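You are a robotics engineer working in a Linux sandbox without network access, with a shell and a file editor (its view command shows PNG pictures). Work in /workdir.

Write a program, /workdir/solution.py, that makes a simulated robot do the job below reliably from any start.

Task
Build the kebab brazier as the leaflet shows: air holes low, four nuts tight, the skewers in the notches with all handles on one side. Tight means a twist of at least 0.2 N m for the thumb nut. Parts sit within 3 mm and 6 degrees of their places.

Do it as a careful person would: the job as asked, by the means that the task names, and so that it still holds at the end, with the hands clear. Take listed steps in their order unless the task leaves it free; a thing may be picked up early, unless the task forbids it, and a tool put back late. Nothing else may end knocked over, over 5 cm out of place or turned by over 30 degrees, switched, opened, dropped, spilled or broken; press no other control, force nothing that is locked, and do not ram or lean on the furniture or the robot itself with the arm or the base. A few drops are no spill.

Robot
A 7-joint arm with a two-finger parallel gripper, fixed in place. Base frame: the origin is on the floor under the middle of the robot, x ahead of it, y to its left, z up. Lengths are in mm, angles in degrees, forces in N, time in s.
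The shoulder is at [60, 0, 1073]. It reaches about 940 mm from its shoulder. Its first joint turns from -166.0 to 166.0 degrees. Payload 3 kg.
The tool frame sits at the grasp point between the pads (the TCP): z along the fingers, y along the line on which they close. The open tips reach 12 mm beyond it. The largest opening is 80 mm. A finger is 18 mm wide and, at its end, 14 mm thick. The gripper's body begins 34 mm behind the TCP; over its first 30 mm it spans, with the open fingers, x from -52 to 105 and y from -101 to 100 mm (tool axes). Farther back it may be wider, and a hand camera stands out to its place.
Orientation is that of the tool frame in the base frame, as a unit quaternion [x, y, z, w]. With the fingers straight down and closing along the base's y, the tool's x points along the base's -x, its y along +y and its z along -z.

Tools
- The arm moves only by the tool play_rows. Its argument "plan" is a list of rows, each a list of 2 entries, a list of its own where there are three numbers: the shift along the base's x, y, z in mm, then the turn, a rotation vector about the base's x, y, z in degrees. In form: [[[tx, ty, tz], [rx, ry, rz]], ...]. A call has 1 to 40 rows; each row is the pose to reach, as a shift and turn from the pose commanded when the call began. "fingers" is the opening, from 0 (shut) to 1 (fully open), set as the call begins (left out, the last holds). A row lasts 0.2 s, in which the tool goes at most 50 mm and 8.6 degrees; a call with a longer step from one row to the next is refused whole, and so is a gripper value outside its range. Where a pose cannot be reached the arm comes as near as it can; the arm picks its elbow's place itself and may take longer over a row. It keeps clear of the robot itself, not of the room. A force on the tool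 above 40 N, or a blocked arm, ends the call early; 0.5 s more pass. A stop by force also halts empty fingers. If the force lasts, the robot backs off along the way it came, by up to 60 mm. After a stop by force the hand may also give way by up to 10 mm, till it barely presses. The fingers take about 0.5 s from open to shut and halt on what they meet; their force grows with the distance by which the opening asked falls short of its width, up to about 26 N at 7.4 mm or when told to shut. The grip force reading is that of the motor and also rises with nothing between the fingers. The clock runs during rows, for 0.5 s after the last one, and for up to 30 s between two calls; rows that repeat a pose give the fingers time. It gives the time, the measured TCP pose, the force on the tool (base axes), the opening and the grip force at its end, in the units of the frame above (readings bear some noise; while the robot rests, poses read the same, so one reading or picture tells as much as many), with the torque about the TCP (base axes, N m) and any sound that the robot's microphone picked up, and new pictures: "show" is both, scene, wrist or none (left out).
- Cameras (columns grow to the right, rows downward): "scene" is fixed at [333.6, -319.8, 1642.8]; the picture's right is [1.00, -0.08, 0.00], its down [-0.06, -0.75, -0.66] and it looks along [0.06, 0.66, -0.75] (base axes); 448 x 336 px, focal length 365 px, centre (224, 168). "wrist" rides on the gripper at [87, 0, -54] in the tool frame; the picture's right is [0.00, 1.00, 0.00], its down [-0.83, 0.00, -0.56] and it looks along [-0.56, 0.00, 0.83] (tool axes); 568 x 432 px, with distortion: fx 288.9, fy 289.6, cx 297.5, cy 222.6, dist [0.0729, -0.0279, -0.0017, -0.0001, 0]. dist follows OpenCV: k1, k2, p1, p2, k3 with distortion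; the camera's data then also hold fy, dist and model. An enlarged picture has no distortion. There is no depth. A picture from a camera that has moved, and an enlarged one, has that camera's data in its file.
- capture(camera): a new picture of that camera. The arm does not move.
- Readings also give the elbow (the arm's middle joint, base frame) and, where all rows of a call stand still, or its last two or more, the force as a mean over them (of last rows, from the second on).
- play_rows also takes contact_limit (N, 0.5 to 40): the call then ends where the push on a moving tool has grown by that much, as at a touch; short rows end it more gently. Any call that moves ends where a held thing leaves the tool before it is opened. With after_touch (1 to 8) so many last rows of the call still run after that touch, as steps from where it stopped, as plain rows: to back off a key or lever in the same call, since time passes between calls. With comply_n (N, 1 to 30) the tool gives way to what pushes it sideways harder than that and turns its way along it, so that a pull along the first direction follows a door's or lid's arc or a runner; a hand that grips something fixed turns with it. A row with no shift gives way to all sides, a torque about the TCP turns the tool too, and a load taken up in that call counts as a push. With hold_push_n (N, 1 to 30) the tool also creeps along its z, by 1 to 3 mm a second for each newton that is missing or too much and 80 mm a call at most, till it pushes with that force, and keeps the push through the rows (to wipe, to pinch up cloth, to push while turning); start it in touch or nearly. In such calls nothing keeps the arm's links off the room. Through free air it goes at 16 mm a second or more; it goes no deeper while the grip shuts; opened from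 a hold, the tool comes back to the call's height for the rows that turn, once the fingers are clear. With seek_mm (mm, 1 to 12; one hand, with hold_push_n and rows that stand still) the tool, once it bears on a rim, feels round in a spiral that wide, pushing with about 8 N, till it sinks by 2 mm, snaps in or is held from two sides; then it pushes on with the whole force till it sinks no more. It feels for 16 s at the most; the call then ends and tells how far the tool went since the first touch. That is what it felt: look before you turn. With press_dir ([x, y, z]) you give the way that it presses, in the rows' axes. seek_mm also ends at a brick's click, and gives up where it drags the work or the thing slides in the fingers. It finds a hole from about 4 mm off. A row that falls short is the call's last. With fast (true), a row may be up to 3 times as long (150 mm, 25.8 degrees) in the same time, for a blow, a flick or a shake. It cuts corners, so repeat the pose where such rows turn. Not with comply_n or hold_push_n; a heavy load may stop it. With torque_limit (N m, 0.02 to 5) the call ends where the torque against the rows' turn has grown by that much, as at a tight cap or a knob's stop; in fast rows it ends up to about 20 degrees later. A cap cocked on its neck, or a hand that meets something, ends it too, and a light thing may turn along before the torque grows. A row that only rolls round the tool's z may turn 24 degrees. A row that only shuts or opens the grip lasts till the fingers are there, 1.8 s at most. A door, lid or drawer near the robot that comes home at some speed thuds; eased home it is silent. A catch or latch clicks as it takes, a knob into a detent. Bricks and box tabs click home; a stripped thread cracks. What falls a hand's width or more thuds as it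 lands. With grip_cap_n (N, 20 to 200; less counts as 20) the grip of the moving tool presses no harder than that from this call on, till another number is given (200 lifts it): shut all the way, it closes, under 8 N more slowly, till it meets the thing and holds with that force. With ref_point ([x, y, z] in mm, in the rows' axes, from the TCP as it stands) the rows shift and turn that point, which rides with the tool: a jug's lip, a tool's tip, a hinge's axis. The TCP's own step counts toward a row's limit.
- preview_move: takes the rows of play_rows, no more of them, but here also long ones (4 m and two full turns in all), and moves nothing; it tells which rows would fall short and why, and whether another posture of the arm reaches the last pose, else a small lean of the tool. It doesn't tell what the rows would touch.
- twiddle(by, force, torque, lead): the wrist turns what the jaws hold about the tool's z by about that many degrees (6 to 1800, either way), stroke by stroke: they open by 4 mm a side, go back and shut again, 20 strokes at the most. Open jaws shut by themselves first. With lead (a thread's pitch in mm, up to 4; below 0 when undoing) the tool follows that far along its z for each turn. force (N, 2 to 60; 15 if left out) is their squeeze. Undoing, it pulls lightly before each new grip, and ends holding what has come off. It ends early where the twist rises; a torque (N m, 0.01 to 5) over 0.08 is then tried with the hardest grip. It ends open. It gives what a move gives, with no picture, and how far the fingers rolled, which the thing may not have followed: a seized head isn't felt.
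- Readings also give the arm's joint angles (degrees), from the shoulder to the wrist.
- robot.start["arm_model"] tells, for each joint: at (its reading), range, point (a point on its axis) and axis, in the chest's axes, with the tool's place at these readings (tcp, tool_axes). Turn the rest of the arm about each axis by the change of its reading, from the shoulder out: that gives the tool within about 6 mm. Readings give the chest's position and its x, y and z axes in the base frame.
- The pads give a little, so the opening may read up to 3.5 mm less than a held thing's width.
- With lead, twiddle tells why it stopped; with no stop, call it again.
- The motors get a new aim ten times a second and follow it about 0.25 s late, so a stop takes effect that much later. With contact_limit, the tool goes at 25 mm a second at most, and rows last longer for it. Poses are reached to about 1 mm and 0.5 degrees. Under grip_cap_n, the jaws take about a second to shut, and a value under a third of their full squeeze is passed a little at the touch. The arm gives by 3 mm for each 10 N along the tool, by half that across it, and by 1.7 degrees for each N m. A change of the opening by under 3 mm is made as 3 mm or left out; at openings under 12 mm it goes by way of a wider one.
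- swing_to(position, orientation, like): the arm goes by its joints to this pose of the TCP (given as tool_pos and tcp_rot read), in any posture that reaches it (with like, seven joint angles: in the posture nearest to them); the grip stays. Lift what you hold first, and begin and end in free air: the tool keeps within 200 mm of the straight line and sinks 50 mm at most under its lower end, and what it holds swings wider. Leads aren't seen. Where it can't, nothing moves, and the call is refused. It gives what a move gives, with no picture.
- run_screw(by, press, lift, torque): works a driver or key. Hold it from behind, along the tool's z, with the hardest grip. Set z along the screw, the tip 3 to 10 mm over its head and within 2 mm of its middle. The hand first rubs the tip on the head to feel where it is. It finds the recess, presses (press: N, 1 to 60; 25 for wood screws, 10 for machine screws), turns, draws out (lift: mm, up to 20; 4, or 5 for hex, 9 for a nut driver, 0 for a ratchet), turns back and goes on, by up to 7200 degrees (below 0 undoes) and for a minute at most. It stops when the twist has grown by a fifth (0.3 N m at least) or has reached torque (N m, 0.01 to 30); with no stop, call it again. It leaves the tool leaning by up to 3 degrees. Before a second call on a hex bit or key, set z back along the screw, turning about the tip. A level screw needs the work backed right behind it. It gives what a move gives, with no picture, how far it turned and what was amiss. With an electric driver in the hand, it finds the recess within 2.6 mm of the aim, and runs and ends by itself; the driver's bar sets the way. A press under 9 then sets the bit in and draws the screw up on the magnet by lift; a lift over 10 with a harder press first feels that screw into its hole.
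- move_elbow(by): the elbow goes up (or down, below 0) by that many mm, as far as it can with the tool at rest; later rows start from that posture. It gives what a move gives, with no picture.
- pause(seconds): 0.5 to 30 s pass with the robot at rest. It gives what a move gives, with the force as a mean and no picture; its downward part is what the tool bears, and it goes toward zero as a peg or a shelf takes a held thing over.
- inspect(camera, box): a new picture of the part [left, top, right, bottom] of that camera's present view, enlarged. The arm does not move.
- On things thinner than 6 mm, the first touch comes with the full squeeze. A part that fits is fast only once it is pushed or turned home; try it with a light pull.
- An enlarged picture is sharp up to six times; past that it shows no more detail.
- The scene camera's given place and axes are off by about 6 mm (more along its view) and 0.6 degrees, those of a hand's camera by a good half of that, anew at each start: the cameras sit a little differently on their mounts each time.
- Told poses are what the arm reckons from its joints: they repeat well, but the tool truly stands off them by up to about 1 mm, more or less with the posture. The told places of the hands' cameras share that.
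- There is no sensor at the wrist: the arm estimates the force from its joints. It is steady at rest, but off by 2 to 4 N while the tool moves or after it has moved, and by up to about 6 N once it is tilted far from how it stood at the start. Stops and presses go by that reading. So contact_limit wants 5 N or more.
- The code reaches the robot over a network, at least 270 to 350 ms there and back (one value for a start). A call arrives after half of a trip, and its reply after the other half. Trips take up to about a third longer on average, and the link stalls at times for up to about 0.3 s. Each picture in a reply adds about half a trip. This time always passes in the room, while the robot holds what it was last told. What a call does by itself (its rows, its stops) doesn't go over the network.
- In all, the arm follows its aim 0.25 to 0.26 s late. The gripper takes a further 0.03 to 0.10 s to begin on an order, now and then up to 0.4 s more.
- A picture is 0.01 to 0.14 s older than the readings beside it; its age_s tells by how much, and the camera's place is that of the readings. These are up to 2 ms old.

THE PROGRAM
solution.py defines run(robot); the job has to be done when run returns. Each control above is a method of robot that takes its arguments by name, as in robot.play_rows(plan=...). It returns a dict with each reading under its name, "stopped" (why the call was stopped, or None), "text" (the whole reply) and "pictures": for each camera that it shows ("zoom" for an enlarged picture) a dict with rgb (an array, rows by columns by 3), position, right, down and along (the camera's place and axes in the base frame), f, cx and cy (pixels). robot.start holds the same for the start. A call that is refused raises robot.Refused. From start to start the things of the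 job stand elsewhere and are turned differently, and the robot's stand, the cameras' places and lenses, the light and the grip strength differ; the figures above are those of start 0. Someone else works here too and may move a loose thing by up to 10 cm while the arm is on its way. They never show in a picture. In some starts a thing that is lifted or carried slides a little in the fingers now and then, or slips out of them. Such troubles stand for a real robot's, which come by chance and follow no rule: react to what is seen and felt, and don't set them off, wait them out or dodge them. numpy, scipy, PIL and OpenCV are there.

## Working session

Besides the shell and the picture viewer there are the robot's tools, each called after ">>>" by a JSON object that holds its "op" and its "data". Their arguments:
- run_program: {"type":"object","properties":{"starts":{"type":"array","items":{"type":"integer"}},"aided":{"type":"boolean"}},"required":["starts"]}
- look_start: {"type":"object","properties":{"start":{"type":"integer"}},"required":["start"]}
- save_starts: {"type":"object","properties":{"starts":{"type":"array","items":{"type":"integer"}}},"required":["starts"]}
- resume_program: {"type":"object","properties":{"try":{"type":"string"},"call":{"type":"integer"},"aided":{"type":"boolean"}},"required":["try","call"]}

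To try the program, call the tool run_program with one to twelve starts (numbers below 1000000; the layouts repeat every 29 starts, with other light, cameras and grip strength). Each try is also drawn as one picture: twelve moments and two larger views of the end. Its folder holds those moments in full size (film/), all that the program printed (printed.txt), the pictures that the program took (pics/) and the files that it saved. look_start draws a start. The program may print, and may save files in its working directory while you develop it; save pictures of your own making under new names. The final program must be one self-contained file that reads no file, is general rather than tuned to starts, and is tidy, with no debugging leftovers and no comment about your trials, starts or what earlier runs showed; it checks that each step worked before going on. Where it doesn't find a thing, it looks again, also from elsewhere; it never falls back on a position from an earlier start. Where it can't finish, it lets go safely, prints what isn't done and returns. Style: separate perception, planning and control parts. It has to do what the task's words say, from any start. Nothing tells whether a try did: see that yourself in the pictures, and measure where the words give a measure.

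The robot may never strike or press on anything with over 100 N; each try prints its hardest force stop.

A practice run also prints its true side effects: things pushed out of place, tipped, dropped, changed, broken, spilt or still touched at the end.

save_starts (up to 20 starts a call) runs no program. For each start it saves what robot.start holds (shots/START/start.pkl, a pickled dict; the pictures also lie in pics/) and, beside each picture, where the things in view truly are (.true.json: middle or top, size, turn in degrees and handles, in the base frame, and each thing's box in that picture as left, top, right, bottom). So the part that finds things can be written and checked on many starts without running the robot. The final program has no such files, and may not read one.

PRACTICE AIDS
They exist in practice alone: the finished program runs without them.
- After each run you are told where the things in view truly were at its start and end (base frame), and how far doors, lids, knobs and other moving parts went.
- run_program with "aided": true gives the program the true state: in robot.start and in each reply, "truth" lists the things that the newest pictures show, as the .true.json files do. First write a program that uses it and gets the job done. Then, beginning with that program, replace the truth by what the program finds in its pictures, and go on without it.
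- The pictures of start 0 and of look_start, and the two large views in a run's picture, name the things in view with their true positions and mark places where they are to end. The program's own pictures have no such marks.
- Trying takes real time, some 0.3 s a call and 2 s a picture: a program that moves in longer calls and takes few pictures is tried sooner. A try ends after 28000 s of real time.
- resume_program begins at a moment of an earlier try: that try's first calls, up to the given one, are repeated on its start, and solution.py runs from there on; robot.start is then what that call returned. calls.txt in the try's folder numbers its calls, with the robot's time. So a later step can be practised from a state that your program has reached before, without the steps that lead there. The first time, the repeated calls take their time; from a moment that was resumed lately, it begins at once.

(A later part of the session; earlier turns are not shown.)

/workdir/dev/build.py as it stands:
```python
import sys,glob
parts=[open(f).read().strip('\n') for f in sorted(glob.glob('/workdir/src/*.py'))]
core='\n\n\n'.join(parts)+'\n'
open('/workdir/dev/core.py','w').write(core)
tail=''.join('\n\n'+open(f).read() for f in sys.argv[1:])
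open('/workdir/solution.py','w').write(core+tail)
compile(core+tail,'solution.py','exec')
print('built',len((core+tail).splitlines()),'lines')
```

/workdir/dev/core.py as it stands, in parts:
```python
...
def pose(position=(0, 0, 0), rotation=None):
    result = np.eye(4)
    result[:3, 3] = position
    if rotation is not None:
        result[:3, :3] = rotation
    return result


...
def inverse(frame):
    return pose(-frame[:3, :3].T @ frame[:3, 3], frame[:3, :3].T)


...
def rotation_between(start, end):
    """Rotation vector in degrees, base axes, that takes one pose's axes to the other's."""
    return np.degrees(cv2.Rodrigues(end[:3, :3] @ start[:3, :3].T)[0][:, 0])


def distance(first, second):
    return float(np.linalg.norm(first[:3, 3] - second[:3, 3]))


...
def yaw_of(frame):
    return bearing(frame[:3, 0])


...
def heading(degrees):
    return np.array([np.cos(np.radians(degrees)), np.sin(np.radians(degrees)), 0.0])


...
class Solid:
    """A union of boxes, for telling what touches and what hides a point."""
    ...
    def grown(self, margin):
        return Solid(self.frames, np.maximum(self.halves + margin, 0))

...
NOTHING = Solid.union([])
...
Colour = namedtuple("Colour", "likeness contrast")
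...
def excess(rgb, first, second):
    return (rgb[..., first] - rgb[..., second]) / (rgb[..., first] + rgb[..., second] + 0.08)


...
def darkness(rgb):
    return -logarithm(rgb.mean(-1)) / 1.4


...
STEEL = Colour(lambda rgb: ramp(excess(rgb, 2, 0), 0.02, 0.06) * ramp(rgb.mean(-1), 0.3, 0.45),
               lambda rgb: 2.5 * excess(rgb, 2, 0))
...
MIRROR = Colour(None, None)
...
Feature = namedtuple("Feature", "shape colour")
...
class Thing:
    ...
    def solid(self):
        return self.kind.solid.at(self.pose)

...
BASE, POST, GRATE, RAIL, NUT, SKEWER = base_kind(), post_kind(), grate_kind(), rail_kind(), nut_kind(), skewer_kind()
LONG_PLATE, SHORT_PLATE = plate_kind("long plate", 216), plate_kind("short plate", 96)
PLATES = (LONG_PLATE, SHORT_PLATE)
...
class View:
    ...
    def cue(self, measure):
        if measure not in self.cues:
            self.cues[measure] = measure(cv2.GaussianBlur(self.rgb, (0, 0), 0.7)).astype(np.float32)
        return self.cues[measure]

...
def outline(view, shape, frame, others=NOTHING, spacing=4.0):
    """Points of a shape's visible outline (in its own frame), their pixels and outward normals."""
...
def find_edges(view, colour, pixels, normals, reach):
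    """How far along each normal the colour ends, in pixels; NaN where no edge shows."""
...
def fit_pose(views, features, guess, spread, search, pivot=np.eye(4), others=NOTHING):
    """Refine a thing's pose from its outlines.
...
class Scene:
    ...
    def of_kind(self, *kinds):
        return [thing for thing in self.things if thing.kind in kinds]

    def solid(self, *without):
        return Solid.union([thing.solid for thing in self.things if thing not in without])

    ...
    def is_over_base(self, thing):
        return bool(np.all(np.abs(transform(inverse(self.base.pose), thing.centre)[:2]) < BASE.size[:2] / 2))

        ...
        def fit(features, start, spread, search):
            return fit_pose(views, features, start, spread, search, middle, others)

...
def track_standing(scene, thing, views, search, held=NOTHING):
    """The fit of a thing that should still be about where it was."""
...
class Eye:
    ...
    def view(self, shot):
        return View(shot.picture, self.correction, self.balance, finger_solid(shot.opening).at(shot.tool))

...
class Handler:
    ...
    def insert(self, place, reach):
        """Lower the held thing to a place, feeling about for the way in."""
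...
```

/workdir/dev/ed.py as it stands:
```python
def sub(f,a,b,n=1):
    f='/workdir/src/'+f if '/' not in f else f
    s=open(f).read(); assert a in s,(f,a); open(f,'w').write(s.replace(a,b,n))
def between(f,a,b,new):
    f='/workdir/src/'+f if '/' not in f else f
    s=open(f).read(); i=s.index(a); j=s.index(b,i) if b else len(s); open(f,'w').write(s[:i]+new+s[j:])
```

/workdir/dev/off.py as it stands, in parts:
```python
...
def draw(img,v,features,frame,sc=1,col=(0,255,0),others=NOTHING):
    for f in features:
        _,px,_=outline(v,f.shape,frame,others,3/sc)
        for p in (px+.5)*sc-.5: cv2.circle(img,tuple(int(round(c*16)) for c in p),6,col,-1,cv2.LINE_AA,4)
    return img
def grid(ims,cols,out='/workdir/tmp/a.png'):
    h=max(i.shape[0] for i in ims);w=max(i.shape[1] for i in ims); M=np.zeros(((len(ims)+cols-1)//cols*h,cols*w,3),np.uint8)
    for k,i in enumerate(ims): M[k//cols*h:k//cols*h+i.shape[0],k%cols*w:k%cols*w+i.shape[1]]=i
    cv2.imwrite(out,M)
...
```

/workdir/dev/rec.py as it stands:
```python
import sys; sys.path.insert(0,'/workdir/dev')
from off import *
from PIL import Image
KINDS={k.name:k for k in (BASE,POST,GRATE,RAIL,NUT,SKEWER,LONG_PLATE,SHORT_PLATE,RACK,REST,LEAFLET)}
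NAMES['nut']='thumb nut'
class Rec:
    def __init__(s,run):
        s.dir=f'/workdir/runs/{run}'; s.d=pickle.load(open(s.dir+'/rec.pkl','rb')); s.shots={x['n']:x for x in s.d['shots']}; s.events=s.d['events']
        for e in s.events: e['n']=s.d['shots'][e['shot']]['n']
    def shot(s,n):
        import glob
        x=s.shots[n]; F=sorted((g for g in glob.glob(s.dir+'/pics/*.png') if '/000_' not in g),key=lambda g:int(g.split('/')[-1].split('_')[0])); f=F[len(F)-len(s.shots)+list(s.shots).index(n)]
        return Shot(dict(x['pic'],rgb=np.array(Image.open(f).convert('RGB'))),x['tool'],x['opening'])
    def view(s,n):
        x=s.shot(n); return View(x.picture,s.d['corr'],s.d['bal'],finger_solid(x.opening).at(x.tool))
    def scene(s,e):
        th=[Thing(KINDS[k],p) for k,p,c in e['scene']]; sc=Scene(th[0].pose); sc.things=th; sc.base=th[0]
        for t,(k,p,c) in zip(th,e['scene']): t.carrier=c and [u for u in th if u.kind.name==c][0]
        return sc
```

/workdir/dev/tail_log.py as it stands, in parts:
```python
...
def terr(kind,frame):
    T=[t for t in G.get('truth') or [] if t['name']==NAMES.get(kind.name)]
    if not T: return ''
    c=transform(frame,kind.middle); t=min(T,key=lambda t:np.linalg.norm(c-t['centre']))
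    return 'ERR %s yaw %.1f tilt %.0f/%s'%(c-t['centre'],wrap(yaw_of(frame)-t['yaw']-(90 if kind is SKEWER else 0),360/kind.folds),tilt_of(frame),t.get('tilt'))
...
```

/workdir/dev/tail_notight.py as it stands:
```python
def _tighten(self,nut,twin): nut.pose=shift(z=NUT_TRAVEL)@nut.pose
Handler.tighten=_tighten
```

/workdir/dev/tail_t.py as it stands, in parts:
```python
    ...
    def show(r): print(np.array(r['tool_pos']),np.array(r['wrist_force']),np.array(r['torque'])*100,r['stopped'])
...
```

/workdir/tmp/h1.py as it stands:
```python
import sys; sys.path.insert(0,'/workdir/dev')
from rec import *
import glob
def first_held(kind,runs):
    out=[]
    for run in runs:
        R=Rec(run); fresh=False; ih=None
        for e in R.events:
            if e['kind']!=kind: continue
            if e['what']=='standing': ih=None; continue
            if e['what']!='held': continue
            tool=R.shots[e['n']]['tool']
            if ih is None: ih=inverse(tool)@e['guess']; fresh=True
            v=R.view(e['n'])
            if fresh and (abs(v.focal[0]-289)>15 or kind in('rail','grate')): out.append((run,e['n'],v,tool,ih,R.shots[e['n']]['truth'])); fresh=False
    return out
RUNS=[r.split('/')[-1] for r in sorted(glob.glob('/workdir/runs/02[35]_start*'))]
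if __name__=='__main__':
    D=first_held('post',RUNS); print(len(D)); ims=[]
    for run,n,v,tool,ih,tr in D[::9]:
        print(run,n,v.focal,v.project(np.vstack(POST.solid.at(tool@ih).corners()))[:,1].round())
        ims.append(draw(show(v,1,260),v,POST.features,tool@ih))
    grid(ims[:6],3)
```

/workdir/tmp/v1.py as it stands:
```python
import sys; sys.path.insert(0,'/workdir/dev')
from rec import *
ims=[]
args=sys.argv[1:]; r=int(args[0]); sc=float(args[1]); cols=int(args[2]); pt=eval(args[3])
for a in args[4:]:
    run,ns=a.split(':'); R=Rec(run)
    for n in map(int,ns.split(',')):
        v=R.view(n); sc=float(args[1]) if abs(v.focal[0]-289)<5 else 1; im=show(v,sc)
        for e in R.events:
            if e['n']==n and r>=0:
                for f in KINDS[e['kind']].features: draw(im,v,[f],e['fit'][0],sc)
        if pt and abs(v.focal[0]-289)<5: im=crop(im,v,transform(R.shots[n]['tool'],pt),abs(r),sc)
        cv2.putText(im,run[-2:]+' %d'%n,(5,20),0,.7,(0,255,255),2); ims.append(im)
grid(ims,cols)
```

```bash
cd /workdir; grep -v "held\|lower\|base #\|grasped\|inspect" runs/025_start15/out.txt | cut -c1-170 | tail -42; echo; tail -22 runs/025_start18/out.txt | cut -c1-170
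```

```text
 238 PLAN #122 long plate [-280.   70.    5.] -> rack [-264.   33.    5.] (x0 z50 y0 r0 p0) cost 33 open 23.0 16.0
 244   see #125 long plate 128/144 [ 0.   0.3  0.  -0.1] ERR [ 0.6 -0.5 -0.4] yaw -0.3 tilt 0/0
 246   see #127 long plate 168/201 [ 0.  -0.2  0.   0. ] ERR [ 0.5 -0.7 -0.4] yaw -0.3 tilt 0/0
 260 PLAN #133 long plate [-265.   34.    5.] -> base [ -0. -55.  18.] (x27 z54 y0 r0 p0) cost 0 open 23.0 16.0
 267   see #136 long plate 36/138 [ 0.1 -2.7  0.   2.1] ERR [ 0.9 -1.1 -0.4] yaw 2.8 tilt 0/6
 267 SETBACK #136 the long plate is not where it was [394.8 698.4 774.6]
 288   missing []
 288 PLAN #149 long plate [-265.   34.    5.] -> base [ -0. -55.  18.] (x27 z54 y0 r0 p0) cost 0 open 23.0 16.0
 296   see #152 long plate 31/138 [ 0.1 -2.4  0.   2.6] ERR [ 1.  -0.8 -0.4] yaw 3.3 tilt 0/6
 296 SETBACK #152 the long plate is not where it was [394.8 698.4 774.6]
 315   missing []
 315 PLAN #164 long plate [-265.   34.    5.] -> base [ -0. -55.  18.] (x27 z54 y0 r0 p0) cost 0 open 23.0 16.0
 323   see #167 long plate 38/138 [ 0.1 -2.5  0.   2.3] ERR [ 1.  -0.9 -0.4] yaw 3.0 tilt 0/6
 323 SETBACK #167 the long plate is not where it was [394.8 698.4 774.6]
 342   missing []
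 342 PLAN #179 long plate [-265.   34.    5.] -> base [ -0. -55.  18.] (x27 z54 y0 r0 p0) cost 0 open 23.0 16.0
 350   see #182 long plate 55/137 [ 0.   1.1  0.  -0. ] ERR [ 2.3  2.5 -0.4] yaw 0.7 tilt 0/6
 353   see #184 long plate 55/187 [ 0.   0.1  0.  -0.2] ERR [ 2.3  2.6 -0.4] yaw 0.5 tilt 0/6
 353 SETBACK #184 the long plate is not where it was [395.3 699.5 774.6]
 376   missing []
 376 PLAN #198 long plate [-265.   36.    5.] -> base [ -0. -55.  18.] (x27 z54 y0 r0 p0) cost 0 open 18.0 16.0
 383   see #201 long plate 50/137 [-0.   0.4  0.   0.2] ERR [ 2.4  2.9 -0.4] yaw 0.9 tilt 0/6
 386   see #203 long plate 63/187 [-0.  -0.3  0.  -0.1] ERR [ 2.3  2.6 -0.4] yaw 0.8 tilt 0/6
 386 SETBACK #203 the long plate is not where it was [395.4 699.9 774.6]
 409   missing []
 409 PLAN #217 long plate [-265.   36.    5.] -> base [ -0. -55.  18.] (x27 z54 y0 r0 p0) cost 0 open 18.0 16.0
 416   see #220 long plate 53/138 [-0.   0.4  0.   0.3] ERR [ 2.6  3.3 -0.4] yaw 1.2 tilt 0/6
 419   see #222 long plate 54/186 [ 0.   0.   0.  -0.7] ERR [ 2.6  3.3 -0.4] yaw 0.5 tilt 0/6
 419 SETBACK #222 the long plate is not where it was [395.6 700.3 774.6]
 441   missing []
 441 PLAN #236 long plate [-265.   36.    5.] -> base [ -0. -55.  18.] (x27 z54 y0 r0 p0) cost 0 open 18.0 16.0
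 449   see #239 long plate 34/138 [ 0.   0.4  0.  -0.9] ERR [ 2.8  3.7 -0.4] yaw 0.3 tilt 0/6
 449 SETBACK #239 the long plate is not where it was [395.6 700.3 774.6]
 468   missing []
 468 PLAN #251 long plate [-265.   36.    5.] -> base [ -0. -55.  18.] (x27 z54 y0 r0 p0) cost 0 open 18.0 16.0
 476   see #254 long plate 44/137 [-0.   0.2  0.   0.1] ERR [ 2.7  3.5 -0.4] yaw 1.3 tilt 0/6
 476 SETBACK #254 the long plate is not where it was [395.6 700.3 774.6]
 495   missing []
 495 PLAN #266 long plate [-265.   36.    5.] -> base [ -0. -55.  18.] (x27 z54 y0 r0 p0) cost 0 open 18.0 16.0
 503   see #269 long plate 49/138 [-0.  -0.2  0.  -0.3] ERR [ 2.5  3.1 -0.4] yaw 1.0 tilt 0/6
 505   see #271 long plate 59/187 [ 0.5  0.3  0.  -0.5] ERR [ 3.1  3.2 -0.4] yaw 0.4 tilt 0/6
 505 END cpu 28

 324   lower 6 gap -0.2 F [0.  1.3 5. ] o 21.8 stopped in row 17: the force o
 327   inspect ERR [ -0.1   0.3 -90.8] yaw 0.0 tilt 0/0
 327   see #170 post 25/33 [-0.3 -0.7  0.  -0.3] ERR [ 0.2 -0.3  0.2] yaw -0.2 tilt 0/0
 327 PLAN #170 long plate [-321.   35.    5.] -> base [ -0. -55.  18.] (x27 z54 y0 r0 p0) cost 0 open 23.0 16.0
 337   see #173 long plate 123/139 [ 0.9  0.5  0.  -0. ] ERR [ 1.1 -1.1  0.2] yaw -0.4 tilt 0/0
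 339   see #175 long plate 154/187 [ 0.   0.1  0.  -0. ] ERR [ 1.2 -1.   0.2] yaw -0.4 tilt 0/0
 345   grasped 2.3
 347   STOP play_rows stopped in row 4: the held thing left the tool; the commanded pose is now the measured one [375.  718.4 821.3]
 347 SETBACK #179 the long plate slipped out [356.2 737.6 797. ]
 369   missing []
 369 PLAN #193 long plate [-321.   77.    5.] -> base [ -0. -55.  18.] (x27 z54 y0 r0 p-6) cost 10 open 23.0 16.0
 380   see #196 long plate 124/142 [ 0.   1.8  0.  -0.1] ERR [ 0.9 -1.4  0.2] yaw -0.4 tilt 0/0
 382   see #198 long plate 155/181 [-0.9  0.4  0.  -0. ] ERR [ 0.6 -0.5  0.2] yaw -0.5 tilt 0/0
 388   grasped 2.3
 395   base #206 145/145 [-0.3 -0.6 -0.1]
 397   held #208 283/285 [-0.1  0.3 -0.1 -0.1 -0.1 -0. ] ERR [ 0.4 -0.   0.6] yaw -0.1 tilt 0/0
 402   lower 6 gap -2.3 F [ 0.  -0.6  0. ] o 2.3 
 402   held #211 274/274 [-0.   0.   0.1 -0.   0.  -0. ] ERR [-0.2 -0.8 -0.2] yaw -0.1 tilt 0/0
 406   lower 6 gap 0.2 F [-0.2 -1.7  5.4] o 2.3 
 410   inspect ERR [ -0.1  -1.  -52.8] yaw -0.0 tilt 0/0
 410   see #215 long plate 132/152 [-0.   0.8  0.   0. ] ERR [ 0.4 -0.4  0.2] yaw 0.0 tilt 0/0
 410 END cpu 46
```

```bash
cd /workdir; python3 dev/build.py dev/tail_log.py dev/tail_notight.py; python3 tmp/v1.py -1 1.4 2 None 025_start15:125,136,184 025_start18:184; cat runs/025_start18/calls.txt | sed -n 178,194p | tr '\n' ';'
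```

```text
built 1926 lines
178 346.6 s play_rows;179 348.2 s play_rows;180 351.4 s swing_to;181 352.7 s pause;182 354.7 s play_rows;183 355.0 s capture;184 358.1 s swing_to;185 359.4 s pause;186 359.7 s capture;187 362.8 s swing_to;188 364.1 s pause;189 364.4 s capture;190 367.4 s swing_to;191 368.7 s pause;192 369.0 s capture;193 378.3 s swing_to;194 379.6 s pause;
```

```bash
cd /workdir; python3 tmp/v1.py -1 1.4 2 None 025_start15:125,136,184 025_start18:186
```

```text
Traceback (most recent call last):
  File "/workdir/tmp/v1.py", line 8, in <module>
    v=R.view(n); sc=float(args[1]) if abs(v.focal[0]-289)<5 else 1; im=show(v,sc)
  File "/workdir/dev/rec.py", line 15, in view
    x=s.shot(n); return View(x.picture,s.d['corr'],s.d['bal'],finger_solid(x.opening).at(x.tool))
  File "/workdir/dev/rec.py", line 12, in shot
    x=s.shots[n]; F=sorted((g for g in glob.glob(s.dir+'/pics/*.png') if '/000_' not in g),key=lambda g:int(g.split('/')[-1].split('_')[0])); f=F[len(F)-len(s.shots)+list(s.shots).index(n)]
      ~~~~~~~^^^
KeyError: 186
```

View /workdir/tmp/a.png

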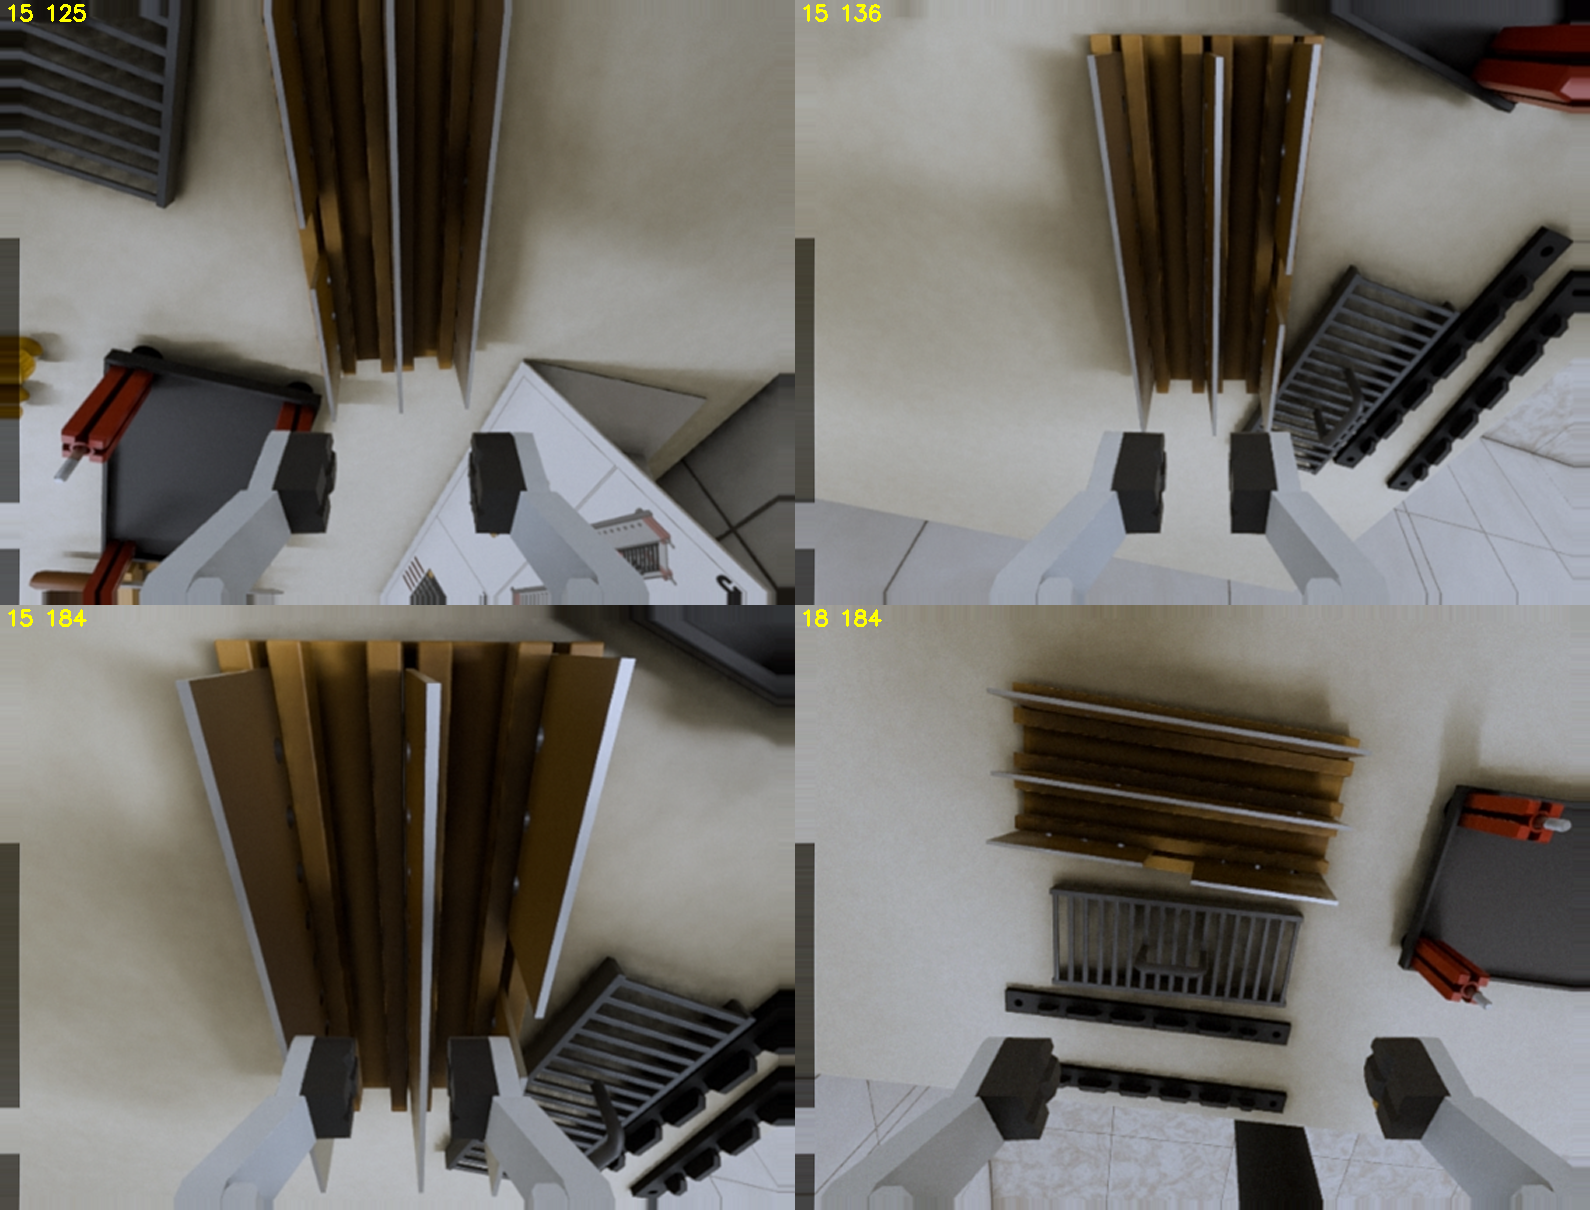

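```bash
cd /workdir/tmp; cat > g3.py <<'E'
from h1 import *
R=Rec('025_start15'); ims=[]
for e in R.events:
    if e['n'] in (136,184):
        v=R.view(e['n']); sc=R.scene(e); th=min(sc.of_kind(LONG_PLATE),key=lambda t:distance(t.pose,e['guess'])); th.pose=e['guess']
        f=track_standing(sc,th,[v],7); print(f[1:])
        im=show(v,3); pts,px,nm=outline(v,LONG_PLATE.features[0].shape,f.pose,sc.solid(th).grown(-.5)); o=find_edges(v,STEEL,px,nm,4)
        for p,q in zip(px,px+nm*o[:,None]):
            cv2.circle(im,tuple(((p+.5)*3).astype(int)),1,(0,255,0),-1)
            if np.isfinite(q[0]): cv2.circle(im,tuple(((q+.5)*3).astype(int)),1,(0,0,255),-1)
        ims.append(im[0:1000,750:1100])
        c=v.cue(STEEL.contrast); ims.append(cv2.cvtColor(cv2.resize(np.clip(c*80+160,0,255).astype(np.uint8),None,fx=3,fy=3),8)[0:1000,750:1100])
grid(ims,4)
E
python3 g3.py
```

```text
(36, 138)
(55, 189)
```

View /workdir/tmp/a.png

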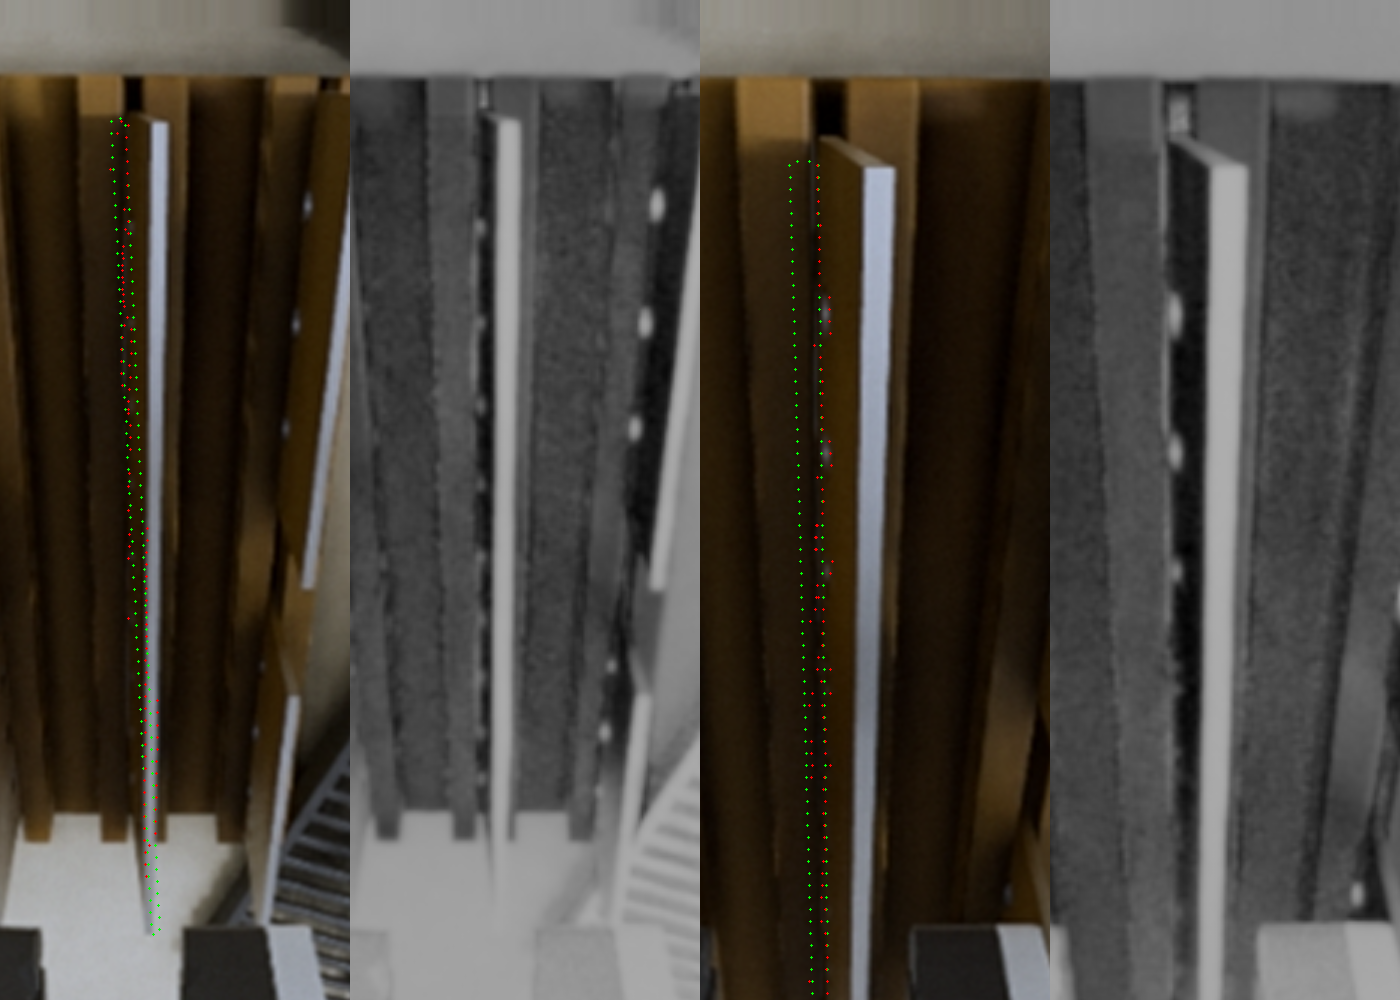

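```bash
cd /workdir; cat > tmp/e.py <<'E'
import sys; sys.path.insert(0,'/workdir/dev')
from ed import *
between('47_tracking.py','def track_standing','def track_base','''def track_standing(scene, thing, views, search, held=NOTHING):
    """The fit of a thing that should still be about where it was."""
    kind = thing.kind
    features = kind.features[:1] if kind in PLATES else kind.details if scene.is_over_base(thing) else kind.features
    spread = (search, search, 0, 0, 0, {POST: 8.0, NUT: 0.0}.get(kind, 1.5))
    pivot, others = inverse(thing.pose) @ pose(thing.centre), (scene.solid(thing) + held).grown(-0.5)
    fits = [fit_pose(views, features, thing.pose, spread, search, pivot, others)]
    for way in range(0, 360, 90) if fits[0].support < 0.7 else ():
        start = pose(0.8 * search * heading(yaw_of(thing.pose) + way)) @ thing.pose
        fits.append(fit_pose(views, features, start, spread, search / 2, pivot, others))
    return max(fits, key=lambda fit: fit.count * (1.15 if fit is fits[0] else 1))


''')
E
python3 tmp/e.py; python3 dev/build.py dev/tail_log.py dev/tail_notight.py
cat > tmp/g4.py <<'E'
from h1 import *
def six(a,b):
    d=inverse(a)@b; return np.r_[d[:3,3],rotation_between(np.eye(4),d)]
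mode=sys.argv[1]
for run in RUNS:
    R=Rec(run)
    for i,e in enumerate(R.events):
        if mode=='posts' and e['what']=='base' and i+1<len(R.events) and 'plate' in R.events[i+1]['kind'] and 'held' in e:
            v=R.view(e['n']); sc=R.scene(e); held=Solid(*e['held']); place=R.events[i+1]['guess']; tr=R.shots[e['n']]['truth'] or []
            posts=sorted(sc.of_kind(POST),key=lambda p:np.linalg.norm((p.pose-place)[:2,3]))[:2]; s=''
            posts.sort(key=lambda p:distance(p.pose,v.pose))
            for p in posts:
                f=track_standing(sc,p,[v],3,held); er=terr(POST,f.pose,tr); e0=terr(POST,e['fit'][0]@inverse(sc.base.pose)@p.pose,tr)
                s+=' | %d/%d %s ERR %s base %s'%(*f[1:],six(p.pose,f.pose)[[0,1,5]].round(1),er[:2].round(1),e0[:2].round(1))
            h=terr(KINDS[R.events[i+1]['kind']],R.events[i+1]['guess'],R.shots[R.events[i+1]['n']]['truth'] or [])
            print(run[-7:],e['n'],R.events[i+1]['kind'][:5],s,'held',h[:2].round(1))
        if mode=='stand' and e['what']=='standing' and e.get('scene') and run[:3]=='025':
            v=R.view(e['n']); sc=R.scene(e); K=KINDS[e['kind']]; th=min(sc.of_kind(K),key=lambda t:distance(t.pose,e['guess'])); th.pose=e['guess']
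            f=track_standing(sc,th,[v],5); er=terr(K,f.pose,R.shots[e['n']]['truth'] or [])
            if f.support<.6 or f.count<25 or e['fit'][1]<.5*e['fit'][2]: print(run[-7:],e['n'],K.name,sc.is_over_base(th),'old %d/%d'%e['fit'][1:],'new %d/%d'%f[1:],six(th.pose,f.pose)[[0,1,5]].round(1),'ERR',er)
E
cd tmp; python3 g4.py posts; python3 g4.py stand
```

```text
built 1930 lines
_start0 132 long   | 32/55 [ 0.4 -0.9  0.7] ERR [-0.7  1. ] base [-0.5  1.1] | 8/8 [-0.5  0.  -1.4] ERR [0.3 0.5] base [-1.   0.5] held [-1.1  0.4]
_start0 154 long   | 0/0 [0. 0. 0.] ERR [-0.1  0.5] base [-0.4  1.3] | 13/19 [-0.  -0.2 -1.7] ERR [-0.6  0.9] base [-1.6  1. ] held [ 2.  -1.9]
_start1 132 long   | 51/75 [0.4 0.2 0.2] ERR [0.  0.2] base [-0.3 -0.1] | 7/13 [0.4 0.  0.7] ERR [-1.   0.1] base [-1.6 -0. ] held [ 1.1 -1.5]
_start1 154 long   | 54/73 [ 0.4 -0.4  0.9] ERR [0.1 0.8] base [0.1 1.1] | 13/13 [0.7 0.  1.2] ERR [-0.9 -0.1] base [-1.   0.8] held [ 0.9 -0.1]
_start1 176 short  | 52/83 [ 0.2 -0.3  0.1] ERR [0.5 0.5] base [0.6 0.1] | 28/32 [ 0.6 -0.2  0.1] ERR [0.1 0.7] base [0.8 0.9] held [-0.5  0.6]
_start1 220 short  | 54/85 [-0.4 -0.1 -0.3] ERR [-0.5  0.7] base [-1.4  0.7] | 31/44 [ 0.3 -0.4  0.4] ERR [-1.   0.5] base [-1.2  0.9] held [-0.3 -0.4]
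start10 152 long   | 59/83 [ 2.7  1.4 -0.3] ERR [ 0.7 -0.9] base [2.5 2.6] | 18/18 [ 3.  -0.1 -0.3] ERR [0.7 0.3] base [3.4 2.5] held [ 1.2 -0.8]
_start2 133 long   | 47/73 [-0.2 -0.1  0. ] ERR [-0.9  1.3] base [-2.3  1.1] | 9/10 [-0.5  0.1 -1.7] ERR [ 0.7 -0.1] base [-1.  -0.1] held [ 0.5 -0.7]
_start2 156 long   | 52/74 [ 0.9 -0.5 -0.3] ERR [-1.3  1.1] base [-2.8  2.1] | 7/14 [1.1 0.3 2.7] ERR [-0.8 -0.1] base [-1.3  1.1] held [-0.1  0.7]
_start2 178 short  | 55/78 [-0.6  0.8 -0.6] ERR [0.1 0.9] base [-0.8  0.8] | 41/54 [ 1.3 -0.4 -1.3] ERR [-0.8  0.9] base [-1.4  1.8] held [0.1 0.7]
_start2 200 short  | 52/73 [-0.1 -0.4  0.1] ERR [0.1 1. ] base [-0.   0.8] | 43/56 [0.6 0.  1.1] ERR [-0.6  0.4] base [-0.3  0.9] held [-0.9 -0.4]
_start5 134 long   | 37/58 [ 0.3 -0.5  0.6] ERR [-0.1  0.6] base [-0.7  0.6] | 22/24 [ 1.2 -0.2  0.6] ERR [0.  0.4] base [0.2 1.6] held [ 0.5 -0.6]
_start5 156 long   | 43/60 [ 0.5 -0.4 -0.1] ERR [0.2 1. ] base [-0.   0.7] | 21/28 [ 0.1  0.3 -0.1] ERR [-0.3  1. ] base [-0.6  1.4] held [-0.1  0.2]
_start5 178 short  | 51/86 [ 0.1  0.5 -0.6] ERR [0.7 0. ] base [ 0.4 -0.1] | 41/56 [-0.2  0.1 -1.3] ERR [0.2 0.1] base [ 0.4 -0.4] held [-0.1 -0.6]
_start5 200 short  | 47/82 [-0.3  0.1  0.3] ERR [-0.7  0.2] base [-1.8 -0.8] | 45/59 [ 0.4 -1.  -2.4] ERR [-0.1  0.5] base [-0.4 -0.5] held [0.5 0.5]
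_start8 156 long   | 44/63 [0.5 0.2 0.4] ERR [ 0.7 -1.1] base [-0.5 -1.5] | 10/17 [-0.1  2.8 -1.6] ERR [ 2.4 -2.3] base [-0.5 -1. ] held [ 1.5 -1.5]
_start8 178 long   | 46/61 [ 0.3 -0.2  0.4] ERR [ 0.5 -1. ] base [ 0.1 -0.8] | 11/16 [ 0.4 -0.6  1.8] ERR [-1.  -0.5] base [-1.6 -0.2] held [ 0.7 -1. ]
_start8 200 short  | 49/77 [ 0.7  0.5 -0.5] ERR [ 1.1 -1.1] base [ 0.2 -0.9] | 47/57 [ 0.6 -0.6 -0.5] ERR [ 0.4 -1.5] base [ 0.4 -0.8] held [ 0.1 -0.5]
_start8 222 short  | 52/77 [-0.1 -1.1 -0.4] ERR [0.6 0.4] base [0.4 0.3] | 47/57 [ 0.5 -0.3  1.6] ERR [ 0.3 -0.4] base [-0.7  0.9] held [-0.6 -1.4]
_start0 132 long   | 34/55 [-0.1 -0.2  0.8] ERR [0.5 1.1] base [0.1 0.9] | 8/8 [-0.   0.  -0.8] ERR [0.5 0.3] base [-0.1  0.1] held [ 0.1 -0.1]
_start0 167 long   | 0/0 [0. 0. 0.] ERR [1.  0.4] base [0.7 0.7] | 13/19 [-0.  -0.5 -1.5] ERR [ 0.2 -0. ] base [-0.6 -0.2] held [-0.2  0.1]
start10 150 long   | 62/94 [ 2.1  0.3 -0.5] ERR [ 0.7 -0.3] base [ 0.4 -0.1] | 15/15 [ 0.9 -0.  -1.1] ERR [0.8 0.5] base [ 0.3 -0. ] held [ 0.6 -0.7]
start10 172 long   | 40/51 [-0.4 -0.5 -0.4] ERR [ 0.2 -0.6] base [ 0.4 -0.4] | 20/29 [-0.2 -0.6 -1.9] ERR [ 1.7 -1. ] base [ 1.  -0.3] held [ 1.2 -0.9]
start11 144 long   | 57/81 [ 0.6 -0.2 -0.3] ERR [-0.8  0.1] base [-1.   0.4] | 10/16 [1.9 0.1 1.8] ERR [-0.4 -0.2] base [0.3 1.4] held [ 1.1 -0.7]
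start11 166 long   | 66/84 [0.2 0.1 0.3] ERR [-1.2 -0.3] base [-2.1  0.6] | 16/17 [0.9 0.  1.2] ERR [-0.7  0.1] base [-0.7  1.7] held [ 0.8 -0.7]
start11 237 short  | 54/83 [-0.2  0.  -0.4] ERR [-0.1  0.5] base [0.1 0.5] | 29/33 [0.2 0.3 0.3] ERR [-0.1 -0.2] base [ 0.1 -0.2] held [ 0.4 -0.1]
start11 265 short  | 66/84 [1.2 0.3 1.5] ERR [-0.7 -1.3] base [0.8 0.8] | 32/32 [ 1.9  0.5 -1.2] ERR [-0.2 -0.5] base [1.7 2.3] held [ 0.3 -0. ]
start18 206 long   | 28/41 [ 0.5 -0.1 -0.3] ERR [-0.7 -0.8] base [-1.2 -1.5] | 33/40 [ 0.5  0.8 -0.2] ERR [ 0.3 -1.5] base [-0.6 -0.8] held [0.7 0.1]
_start3 133 long   | 48/78 [ 0.1 -0.4  0.5] ERR [-0.1  0.4] base [-0.3  0.2] | 14/14 [ 0.   1.1 -2.1] ERR [0.  0.7] base [-0.9  0.4] held [ 1.  -0.8]
_start3 184 long   | 51/67 [-1.1  0.4 -0.5] ERR [-0.4  0.4] base [-0.2 -0.2] | 18/24 [-1.2  0.  -1.4] ERR [-0.3  1. ] base [0.7 2.7] held [-0.1  0.4]
_start5 183 long   | 52/64 [0.1 0.3 0.5] ERR [-0.3  0.1] base [0.1 0.6] | 26/35 [1.4 0.7 0.8] ERR [-0.8  0.9] base [-0.3  2. ] held [0.2 0.8]
_start5 205 long   | 46/60 [ 0.6 -1.5  0.3] ERR [-0.3 -0.2] base [-0.7 -0.4] | 20/27 [-0.  0.  0.] ERR [-0.7  1.2] base [-1.1  1.8] held [0.3 0. ]
_start5 227 short  | 45/84 [-0.7  0.8 -1.5] ERR [0.6 0.3] base [0.8 0.7] | 45/58 [ 0.4 -1.5 -1.5] ERR [-0.2 -0.4] base [ 0.2 -1.2] held [-0.4 -0.7]
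_start5 250 short  | 59/85 [-0.6 -0.8 -0.1] ERR [-0.7 -0. ] base [-1.2 -0.7] | 45/58 [ 0.6  0.  -1.4] ERR [0.2 1. ] base [-0.5  0.3] held [0.5 0.4]
_start7 133 long   | 57/86 [0.5 0.1 0.1] ERR [-0.  1.] base [-0.8  1.6] | 6/12 [-0.   0.3  1.2] ERR [-0.6  0.9] base [-1.   1.1] held [0.7 0.5]
_start7 155 long   | 72/92 [-0.3  0.1  0.4] ERR [0.  0.6] base [-0.2  1.1] | 13/13 [0.2 0.  1.3] ERR [ 0.5 -0. ] base [0.1 0.8] held [ 2.  -1.9]
_start7 177 short  | 52/83 [0.9 0.2 0.2] ERR [0.3 0.8] base [-0.1  1. ] | 28/31 [-0.  -0.1 -0.2] ERR [0.1 0.2] base [ 0.6 -0. ] held [0.8 0.1]
_start7 199 short  | 44/82 [0.6 0.2 0.2] ERR [0.8 0.3] base [0.3 0.7] | 30/43 [ 1.  -0.1  1. ] ERR [-0.2 -0.5] base [0.7 0.1] held [0.1 0.3]
_start0 141 long plate True old 55/158 new 55/158 [-0.   1.4  0.3] ERR [-0.65  1.17 -0.39  0.36]
start10 99 post True old 36/73 new 77/113 [0.1 0.2 0.1] ERR [ 1.06 -0.44 -0.16  0.07]
start11 120 post True old 24/44 new 48/82 [ 1.2  0.5 -0.1] ERR [ 0.33 -0.01  0.   -0.21]
start11 153 long plate True old 78/154 new 78/154 [-0.   0.2  0.3] ERR [0.35 0.66 0.   0.26]
start11 211 long plate True old 26/155 new 36/154 [ 0.   1.7 -1. ] ERR [  6.81  -4.59 -39.    -0.  ]
start11 257 short plate False old 33/91 new 40/95 [ 4.   0.5 -1.2] ERR [ 3.54 -1.41  0.   -0.98]
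start11 274 short plate True old 36/70 new 36/70 [-0.   0.3 -0.2] ERR [ 0.18 -0.22  0.   -0.17]
start11 361 nut True old 25/60 new 25/60 [ 0.  -0.2  0. ] ERR None
start11 381 nut True old 24/60 new 31/60 [0.4 0.1 0. ] ERR None
start11 440 nut True old 28/60 new 33/61 [ 0.7 -0.1  0. ] ERR None
start15 136 long plate False old 36/138 new 125/138 [-0.4 -5.2 -0.4] ERR [-0.51 -3.16 -0.38  0.32]
start15 152 long plate False old 31/138 new 125/138 [-0.3 -5.1 -0.4] ERR [-0.35 -3.22 -0.38  0.37]
start15 167 long plate False old 38/138 new 125/137 [-0.4 -4.8 -0.3] ERR [-0.39 -2.87 -0.38  0.42]
start15 182 long plate False old 55/137 new 125/137 [-0.1 -5.4 -0.3] ERR [-0.34 -3.51 -0.38  0.42]
start15 184 long plate False old 55/187 new 162/186 [-0.4 -6.3 -0.3] ERR [-0.53 -3.23 -0.38  0.38]
start15 201 long plate False old 50/137 new 125/137 [-0.4 -6.  -0.4] ERR [-0.44 -2.95 -0.38  0.34]
start15 203 long plate False old 63/187 new 64/187 [-0.  -0.3 -0.2] ERR [ 2.33  2.62 -0.38  0.75]
start15 220 long plate False old 53/138 new 125/137 [-0.4 -6.7 -0.6] ERR [-0.49 -3.19 -0.38  0.34]
start15 222 long plate False old 54/186 new 68/186 [ 0.   4.8 -0.9] ERR [ 4.37  7.7  -0.38  0.35]
start15 239 long plate False old 34/138 new 58/138 [ 0.   6.5 -0.9] ERR [ 5.02  9.26 -0.38  0.35]
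start15 254 long plate False old 44/137 new 58/138 [ 0.   6.6 -0.8] ERR [ 5.06  9.36 -0.38  0.42]
start15 269 long plate False old 49/138 new 57/138 [ 0.   6.4 -0.8] ERR [ 4.98  9.17 -0.38  0.43]
start15 271 long plate False old 59/187 new 67/187 [ 0.   4.9 -0.6] ERR [ 4.37  7.65 -0.38  0.39]
_start3 158 long plate True old 27/150 new 27/150 [ 0.   0.8 -0.5] ERR [  1.09  -2.17 -30.57   0.37]
_start5 90 post True old 19/55 new 54/89 [1.2 0.8 1.3] ERR [ 0.39 -0.03 -0.29  2.15]
_start5 359 nut True old 19/62 new 20/62 [ 0.7 -0.5  0. ] ERR None
_start5 392 nut True old 34/62 new 34/62 [-0.1  0.3  0. ] ERR None
_start5 432 nut True old 32/62 new 37/63 [ 0.7 -0.   0. ] ERR None
_start5 518 skewer False old 59/206 new 109/207 [0.  2.7 1.3] ERR [-1.48 -0.82 -0.27 -0.62]
_start7 142 long plate True old 63/150 new 63/150 [-0.   0.5  0.1] ERR [0.28 0.73 0.39 0.09]
_start7 164 long plate True old 54/147 new 54/147 [-0.   0.5  0.1] ERR [0.28 0.08 0.39 0.12]
_start7 186 short plate True old 37/70 new 38/70 [ 0.   0.3 -0.2] ERR [ 0.09 -1.02  0.39 -0.2 ]
_start7 191 short plate False old 32/88 new 32/88 [0.3 0.  0.2] ERR [0.32 0.07 0.39 0.42]
```

```bash
cd /workdir/tmp; cat > g5.py <<'E'
from h1 import *
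def six(a,b):
    d=inverse(a)@b; return np.r_[d[:3,3],rotation_between(np.eye(4),d)]
C={'steel':STEEL,'mir':MIRROR}
for a,b in ((2.5,.7),(4,.7),(4,1.5),(6,1)): C['%g_%g'%(a,b)]=Colour(None,lambda rgb,a=a,b=b:a*excess(rgb,2,0)-b*darkness(rgb))
res={k:[] for k in C}
for run in RUNS:
    R=Rec(run)
    for i,e in enumerate(R.events):
        if e['what']=='standing' and e.get('scene') and 'plate' in e['kind']:
            v=R.view(e['n']); sc=R.scene(e); K=KINDS[e['kind']]; th=min(sc.of_kind(K),key=lambda t:distance(t.pose,e['guess'])); th.pose=e['guess']
            tr=R.shots[e['n']]['truth'] or []; e0=terr(K,th.pose,tr)
            if e0 is None or np.abs(e0[:3]).max()>5 or '15' in run[-2:]: continue
            for k,c in C.items():
                K.features[0]=Feature(K.features[0].shape,c); f=track_standing(sc,th,[v],5); er=terr(K,f.pose,tr)
                res[k].append((sc.is_over_base(th),f.support,np.hypot(*er[:2]),abs(er[3])))
for k,r in res.items():
    r=np.array(r)
    for ob in(0,1):
        q=r[r[:,0]==ob]; print(k,ob,len(q),'support',np.percentile(q[:,1],[0,5,25,50]),'err',np.percentile(q[:,2],[50,90,100]),'yaw',np.percentile(q[:,3],[50,90,100]))
E
python3 g5.py
```

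```text
steel 0 82 support [0.36 0.65 0.81 0.85] err [0.77 2.22 4.29] yaw [0.38 0.47 0.98]
steel 1 14 support [0.35 0.36 0.51 0.62] err [0.9  1.29 1.43] yaw [0.23 0.49 0.57]
mir 0 82 support [0.62 0.78 0.97 0.99] err [0.82 2.8  5.27] yaw [0.37 0.5  0.53]
mir 1 14 support [0.71 0.77 0.96 1.  ] err [0.84 1.26 1.4 ] yaw [0.19 0.35 0.4 ]
2.5_0.7 0 82 support [0.35 0.61 0.82 0.85] err [0.88 2.34 4.37] yaw [0.38 0.47 0.78]
2.5_0.7 1 14 support [0.73 0.78 0.96 1.  ] err [0.84 1.26 1.4 ] yaw [0.19 0.35 0.4 ]
4_0.7 0 82 support [0.36 0.64 0.82 0.85] err [0.78 2.34 5.26] yaw [0.37 0.47 0.55]
4_0.7 1 14 support [0.73 0.78 0.96 1.  ] err [0.83 1.26 1.4 ] yaw [0.19 0.36 0.4 ]
4_1.5 0 82 support [0.38 0.62 0.82 0.85] err [0.86 2.73 5.21] yaw [0.38 0.47 2.31]
4_1.5 1 14 support [0.72 0.78 0.96 1.  ] err [0.84 1.26 1.4 ] yaw [0.19 0.35 0.4 ]
6_1 0 82 support [0.38 0.64 0.82 0.86] err [0.78 2.35 5.3 ] yaw [0.38 0.48 0.59]
6_1 1 14 support [0.73 0.78 0.96 1.  ] err [0.83 1.26 1.4 ] yaw [0.19 0.36 0.4 ]
```

```bash
cd /workdir/tmp; cat > g5.py <<'E'
from h1 import *
def six(a,b):
    d=inverse(a)@b; return np.r_[d[:3,3],rotation_between(np.eye(4),d)]
ims=[]
for run in RUNS:
    R=Rec(run)
    for i,e in enumerate(R.events):
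        if e['what']=='standing' and e.get('scene') and 'plate' in e['kind']:
            v=R.view(e['n']); sc=R.scene(e); K=KINDS[e['kind']]; th=min(sc.of_kind(K),key=lambda t:distance(t.pose,e['guess'])); th.pose=e['guess']
            tr=R.shots[e['n']]['truth'] or []; e0=terr(K,th.pose,tr)
            if e0 is None or np.abs(e0[:3]).max()>5 or '15' in run[-2:]: continue
            K.features[0]=Feature(K.features[0].shape,MIRROR); f=track_standing(sc,th,[v],5); er=terr(K,f.pose,tr)
            if np.hypot(*er[:2])>2 or f.support<.75:
                print(run,e['n'],K.name,f[1:],six(th.pose,f.pose)[[0,1,5]],(er[:3]@th.pose[:3,:3]).round(1),(e0[:3]@th.pose[:3,:3]).round(1))
                ims.append(draw(show(v,1.5),v,K.features[:1],f.pose,1.5)[:,300:600])
grid(ims[:12],6)
E
python3 g5.py
```

```text
023_start1 168 short plate (55, 89) [ 0.17 -0.69 -0.81] [-0.6 -0.5  0.6] [-0.7  0.2  0.6]
023_start1 212 short plate (72, 93) [ 4.26 -0.18  0.11] [ 4.3 -0.6  0.6] [ 0.1 -0.5  0.6]
023_start10 142 long plate (136, 138) [ 1.71 -0.4  -0.05] [ 3.9  0.5 -0.1] [ 2.2  0.9 -0.1]
023_start10 144 long plate (177, 182) [1.22 0.19 0.08] [ 5.2  0.8 -0.1] [ 4.   0.6 -0.1]
023_start2 125 long plate (184, 186) [1.61 0.25 0.05] [ 2.7 -0.5  0.4] [ 1.  -0.7  0.4]
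023_start2 148 long plate (182, 186) [ 1.62 -0.11 -0.01] [2.8 0.6 0.4] [1.1 0.7 0.4]
023_start8 146 long plate (137, 137) [ 0.1  -0.2   0.06] [ 3.  -0.4  0.5] [ 2.9 -0.2  0.5]
023_start8 148 long plate (185, 187) [1.27 0.12 0.02] [ 4.3 -0.3  0.5] [ 3.  -0.4  0.5]
023_start8 168 long plate (130, 137) [-0.42 -0.09  0.14] [2.1 0.  0.5] [2.5 0.1 0.5]
025_start10 140 long plate (138, 138) [ 1.33 -0.32 -0.  ] [ 3.5  0.6 -0.2] [ 2.2  1.  -0.2]
025_start11 136 long plate (158, 185) [0.42 0.25 0.11] [2.1 0.3 0. ] [1.6 0.1 0. ]
025_start11 229 short plate (58, 91) [0.1  0.45 0.24] [ 0.  -0.2  0. ] [-0.1 -0.6  0. ]
025_start11 257 short plate (66, 91) [-0.11  0.34 -0.11] [-0.3 -0.   0. ] [-0.2 -0.4  0. ]
025_start18 81 long plate (176, 176) [0.9  0.44 0.04] [ 2.  -0.6  0.2] [ 1.1 -1.1  0.2]
025_start18 175 long plate (188, 190) [ 1.37  0.15 -0.01] [2.9 0.1 0.2] [ 1.6 -0.   0.2]
025_start7 123 long plate (137, 138) [ 1.23  0.02 -0.05] [2.2 0.3 0.4] [1.  0.3 0.4]
025_start7 142 long plate (107, 150) [-0.    0.33  0.12] [-0.3  0.5  0.4] [-0.3  0.2  0.4]
025_start7 145 long plate (135, 138) [ 1.34  0.19 -0.05] [2.2 0.9 0.4] [0.8 0.7 0.4]
025_start7 147 long plate (150, 183) [ 0.59 -0.    0.06] [2.8 0.9 0.4] [2.2 0.9 0.4]
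025_start7 191 short plate (55, 88) [ 0.33 -0.36 -0.47] [ 0.1 -0.1  0.4] [-0.2  0.3  0.4]
```

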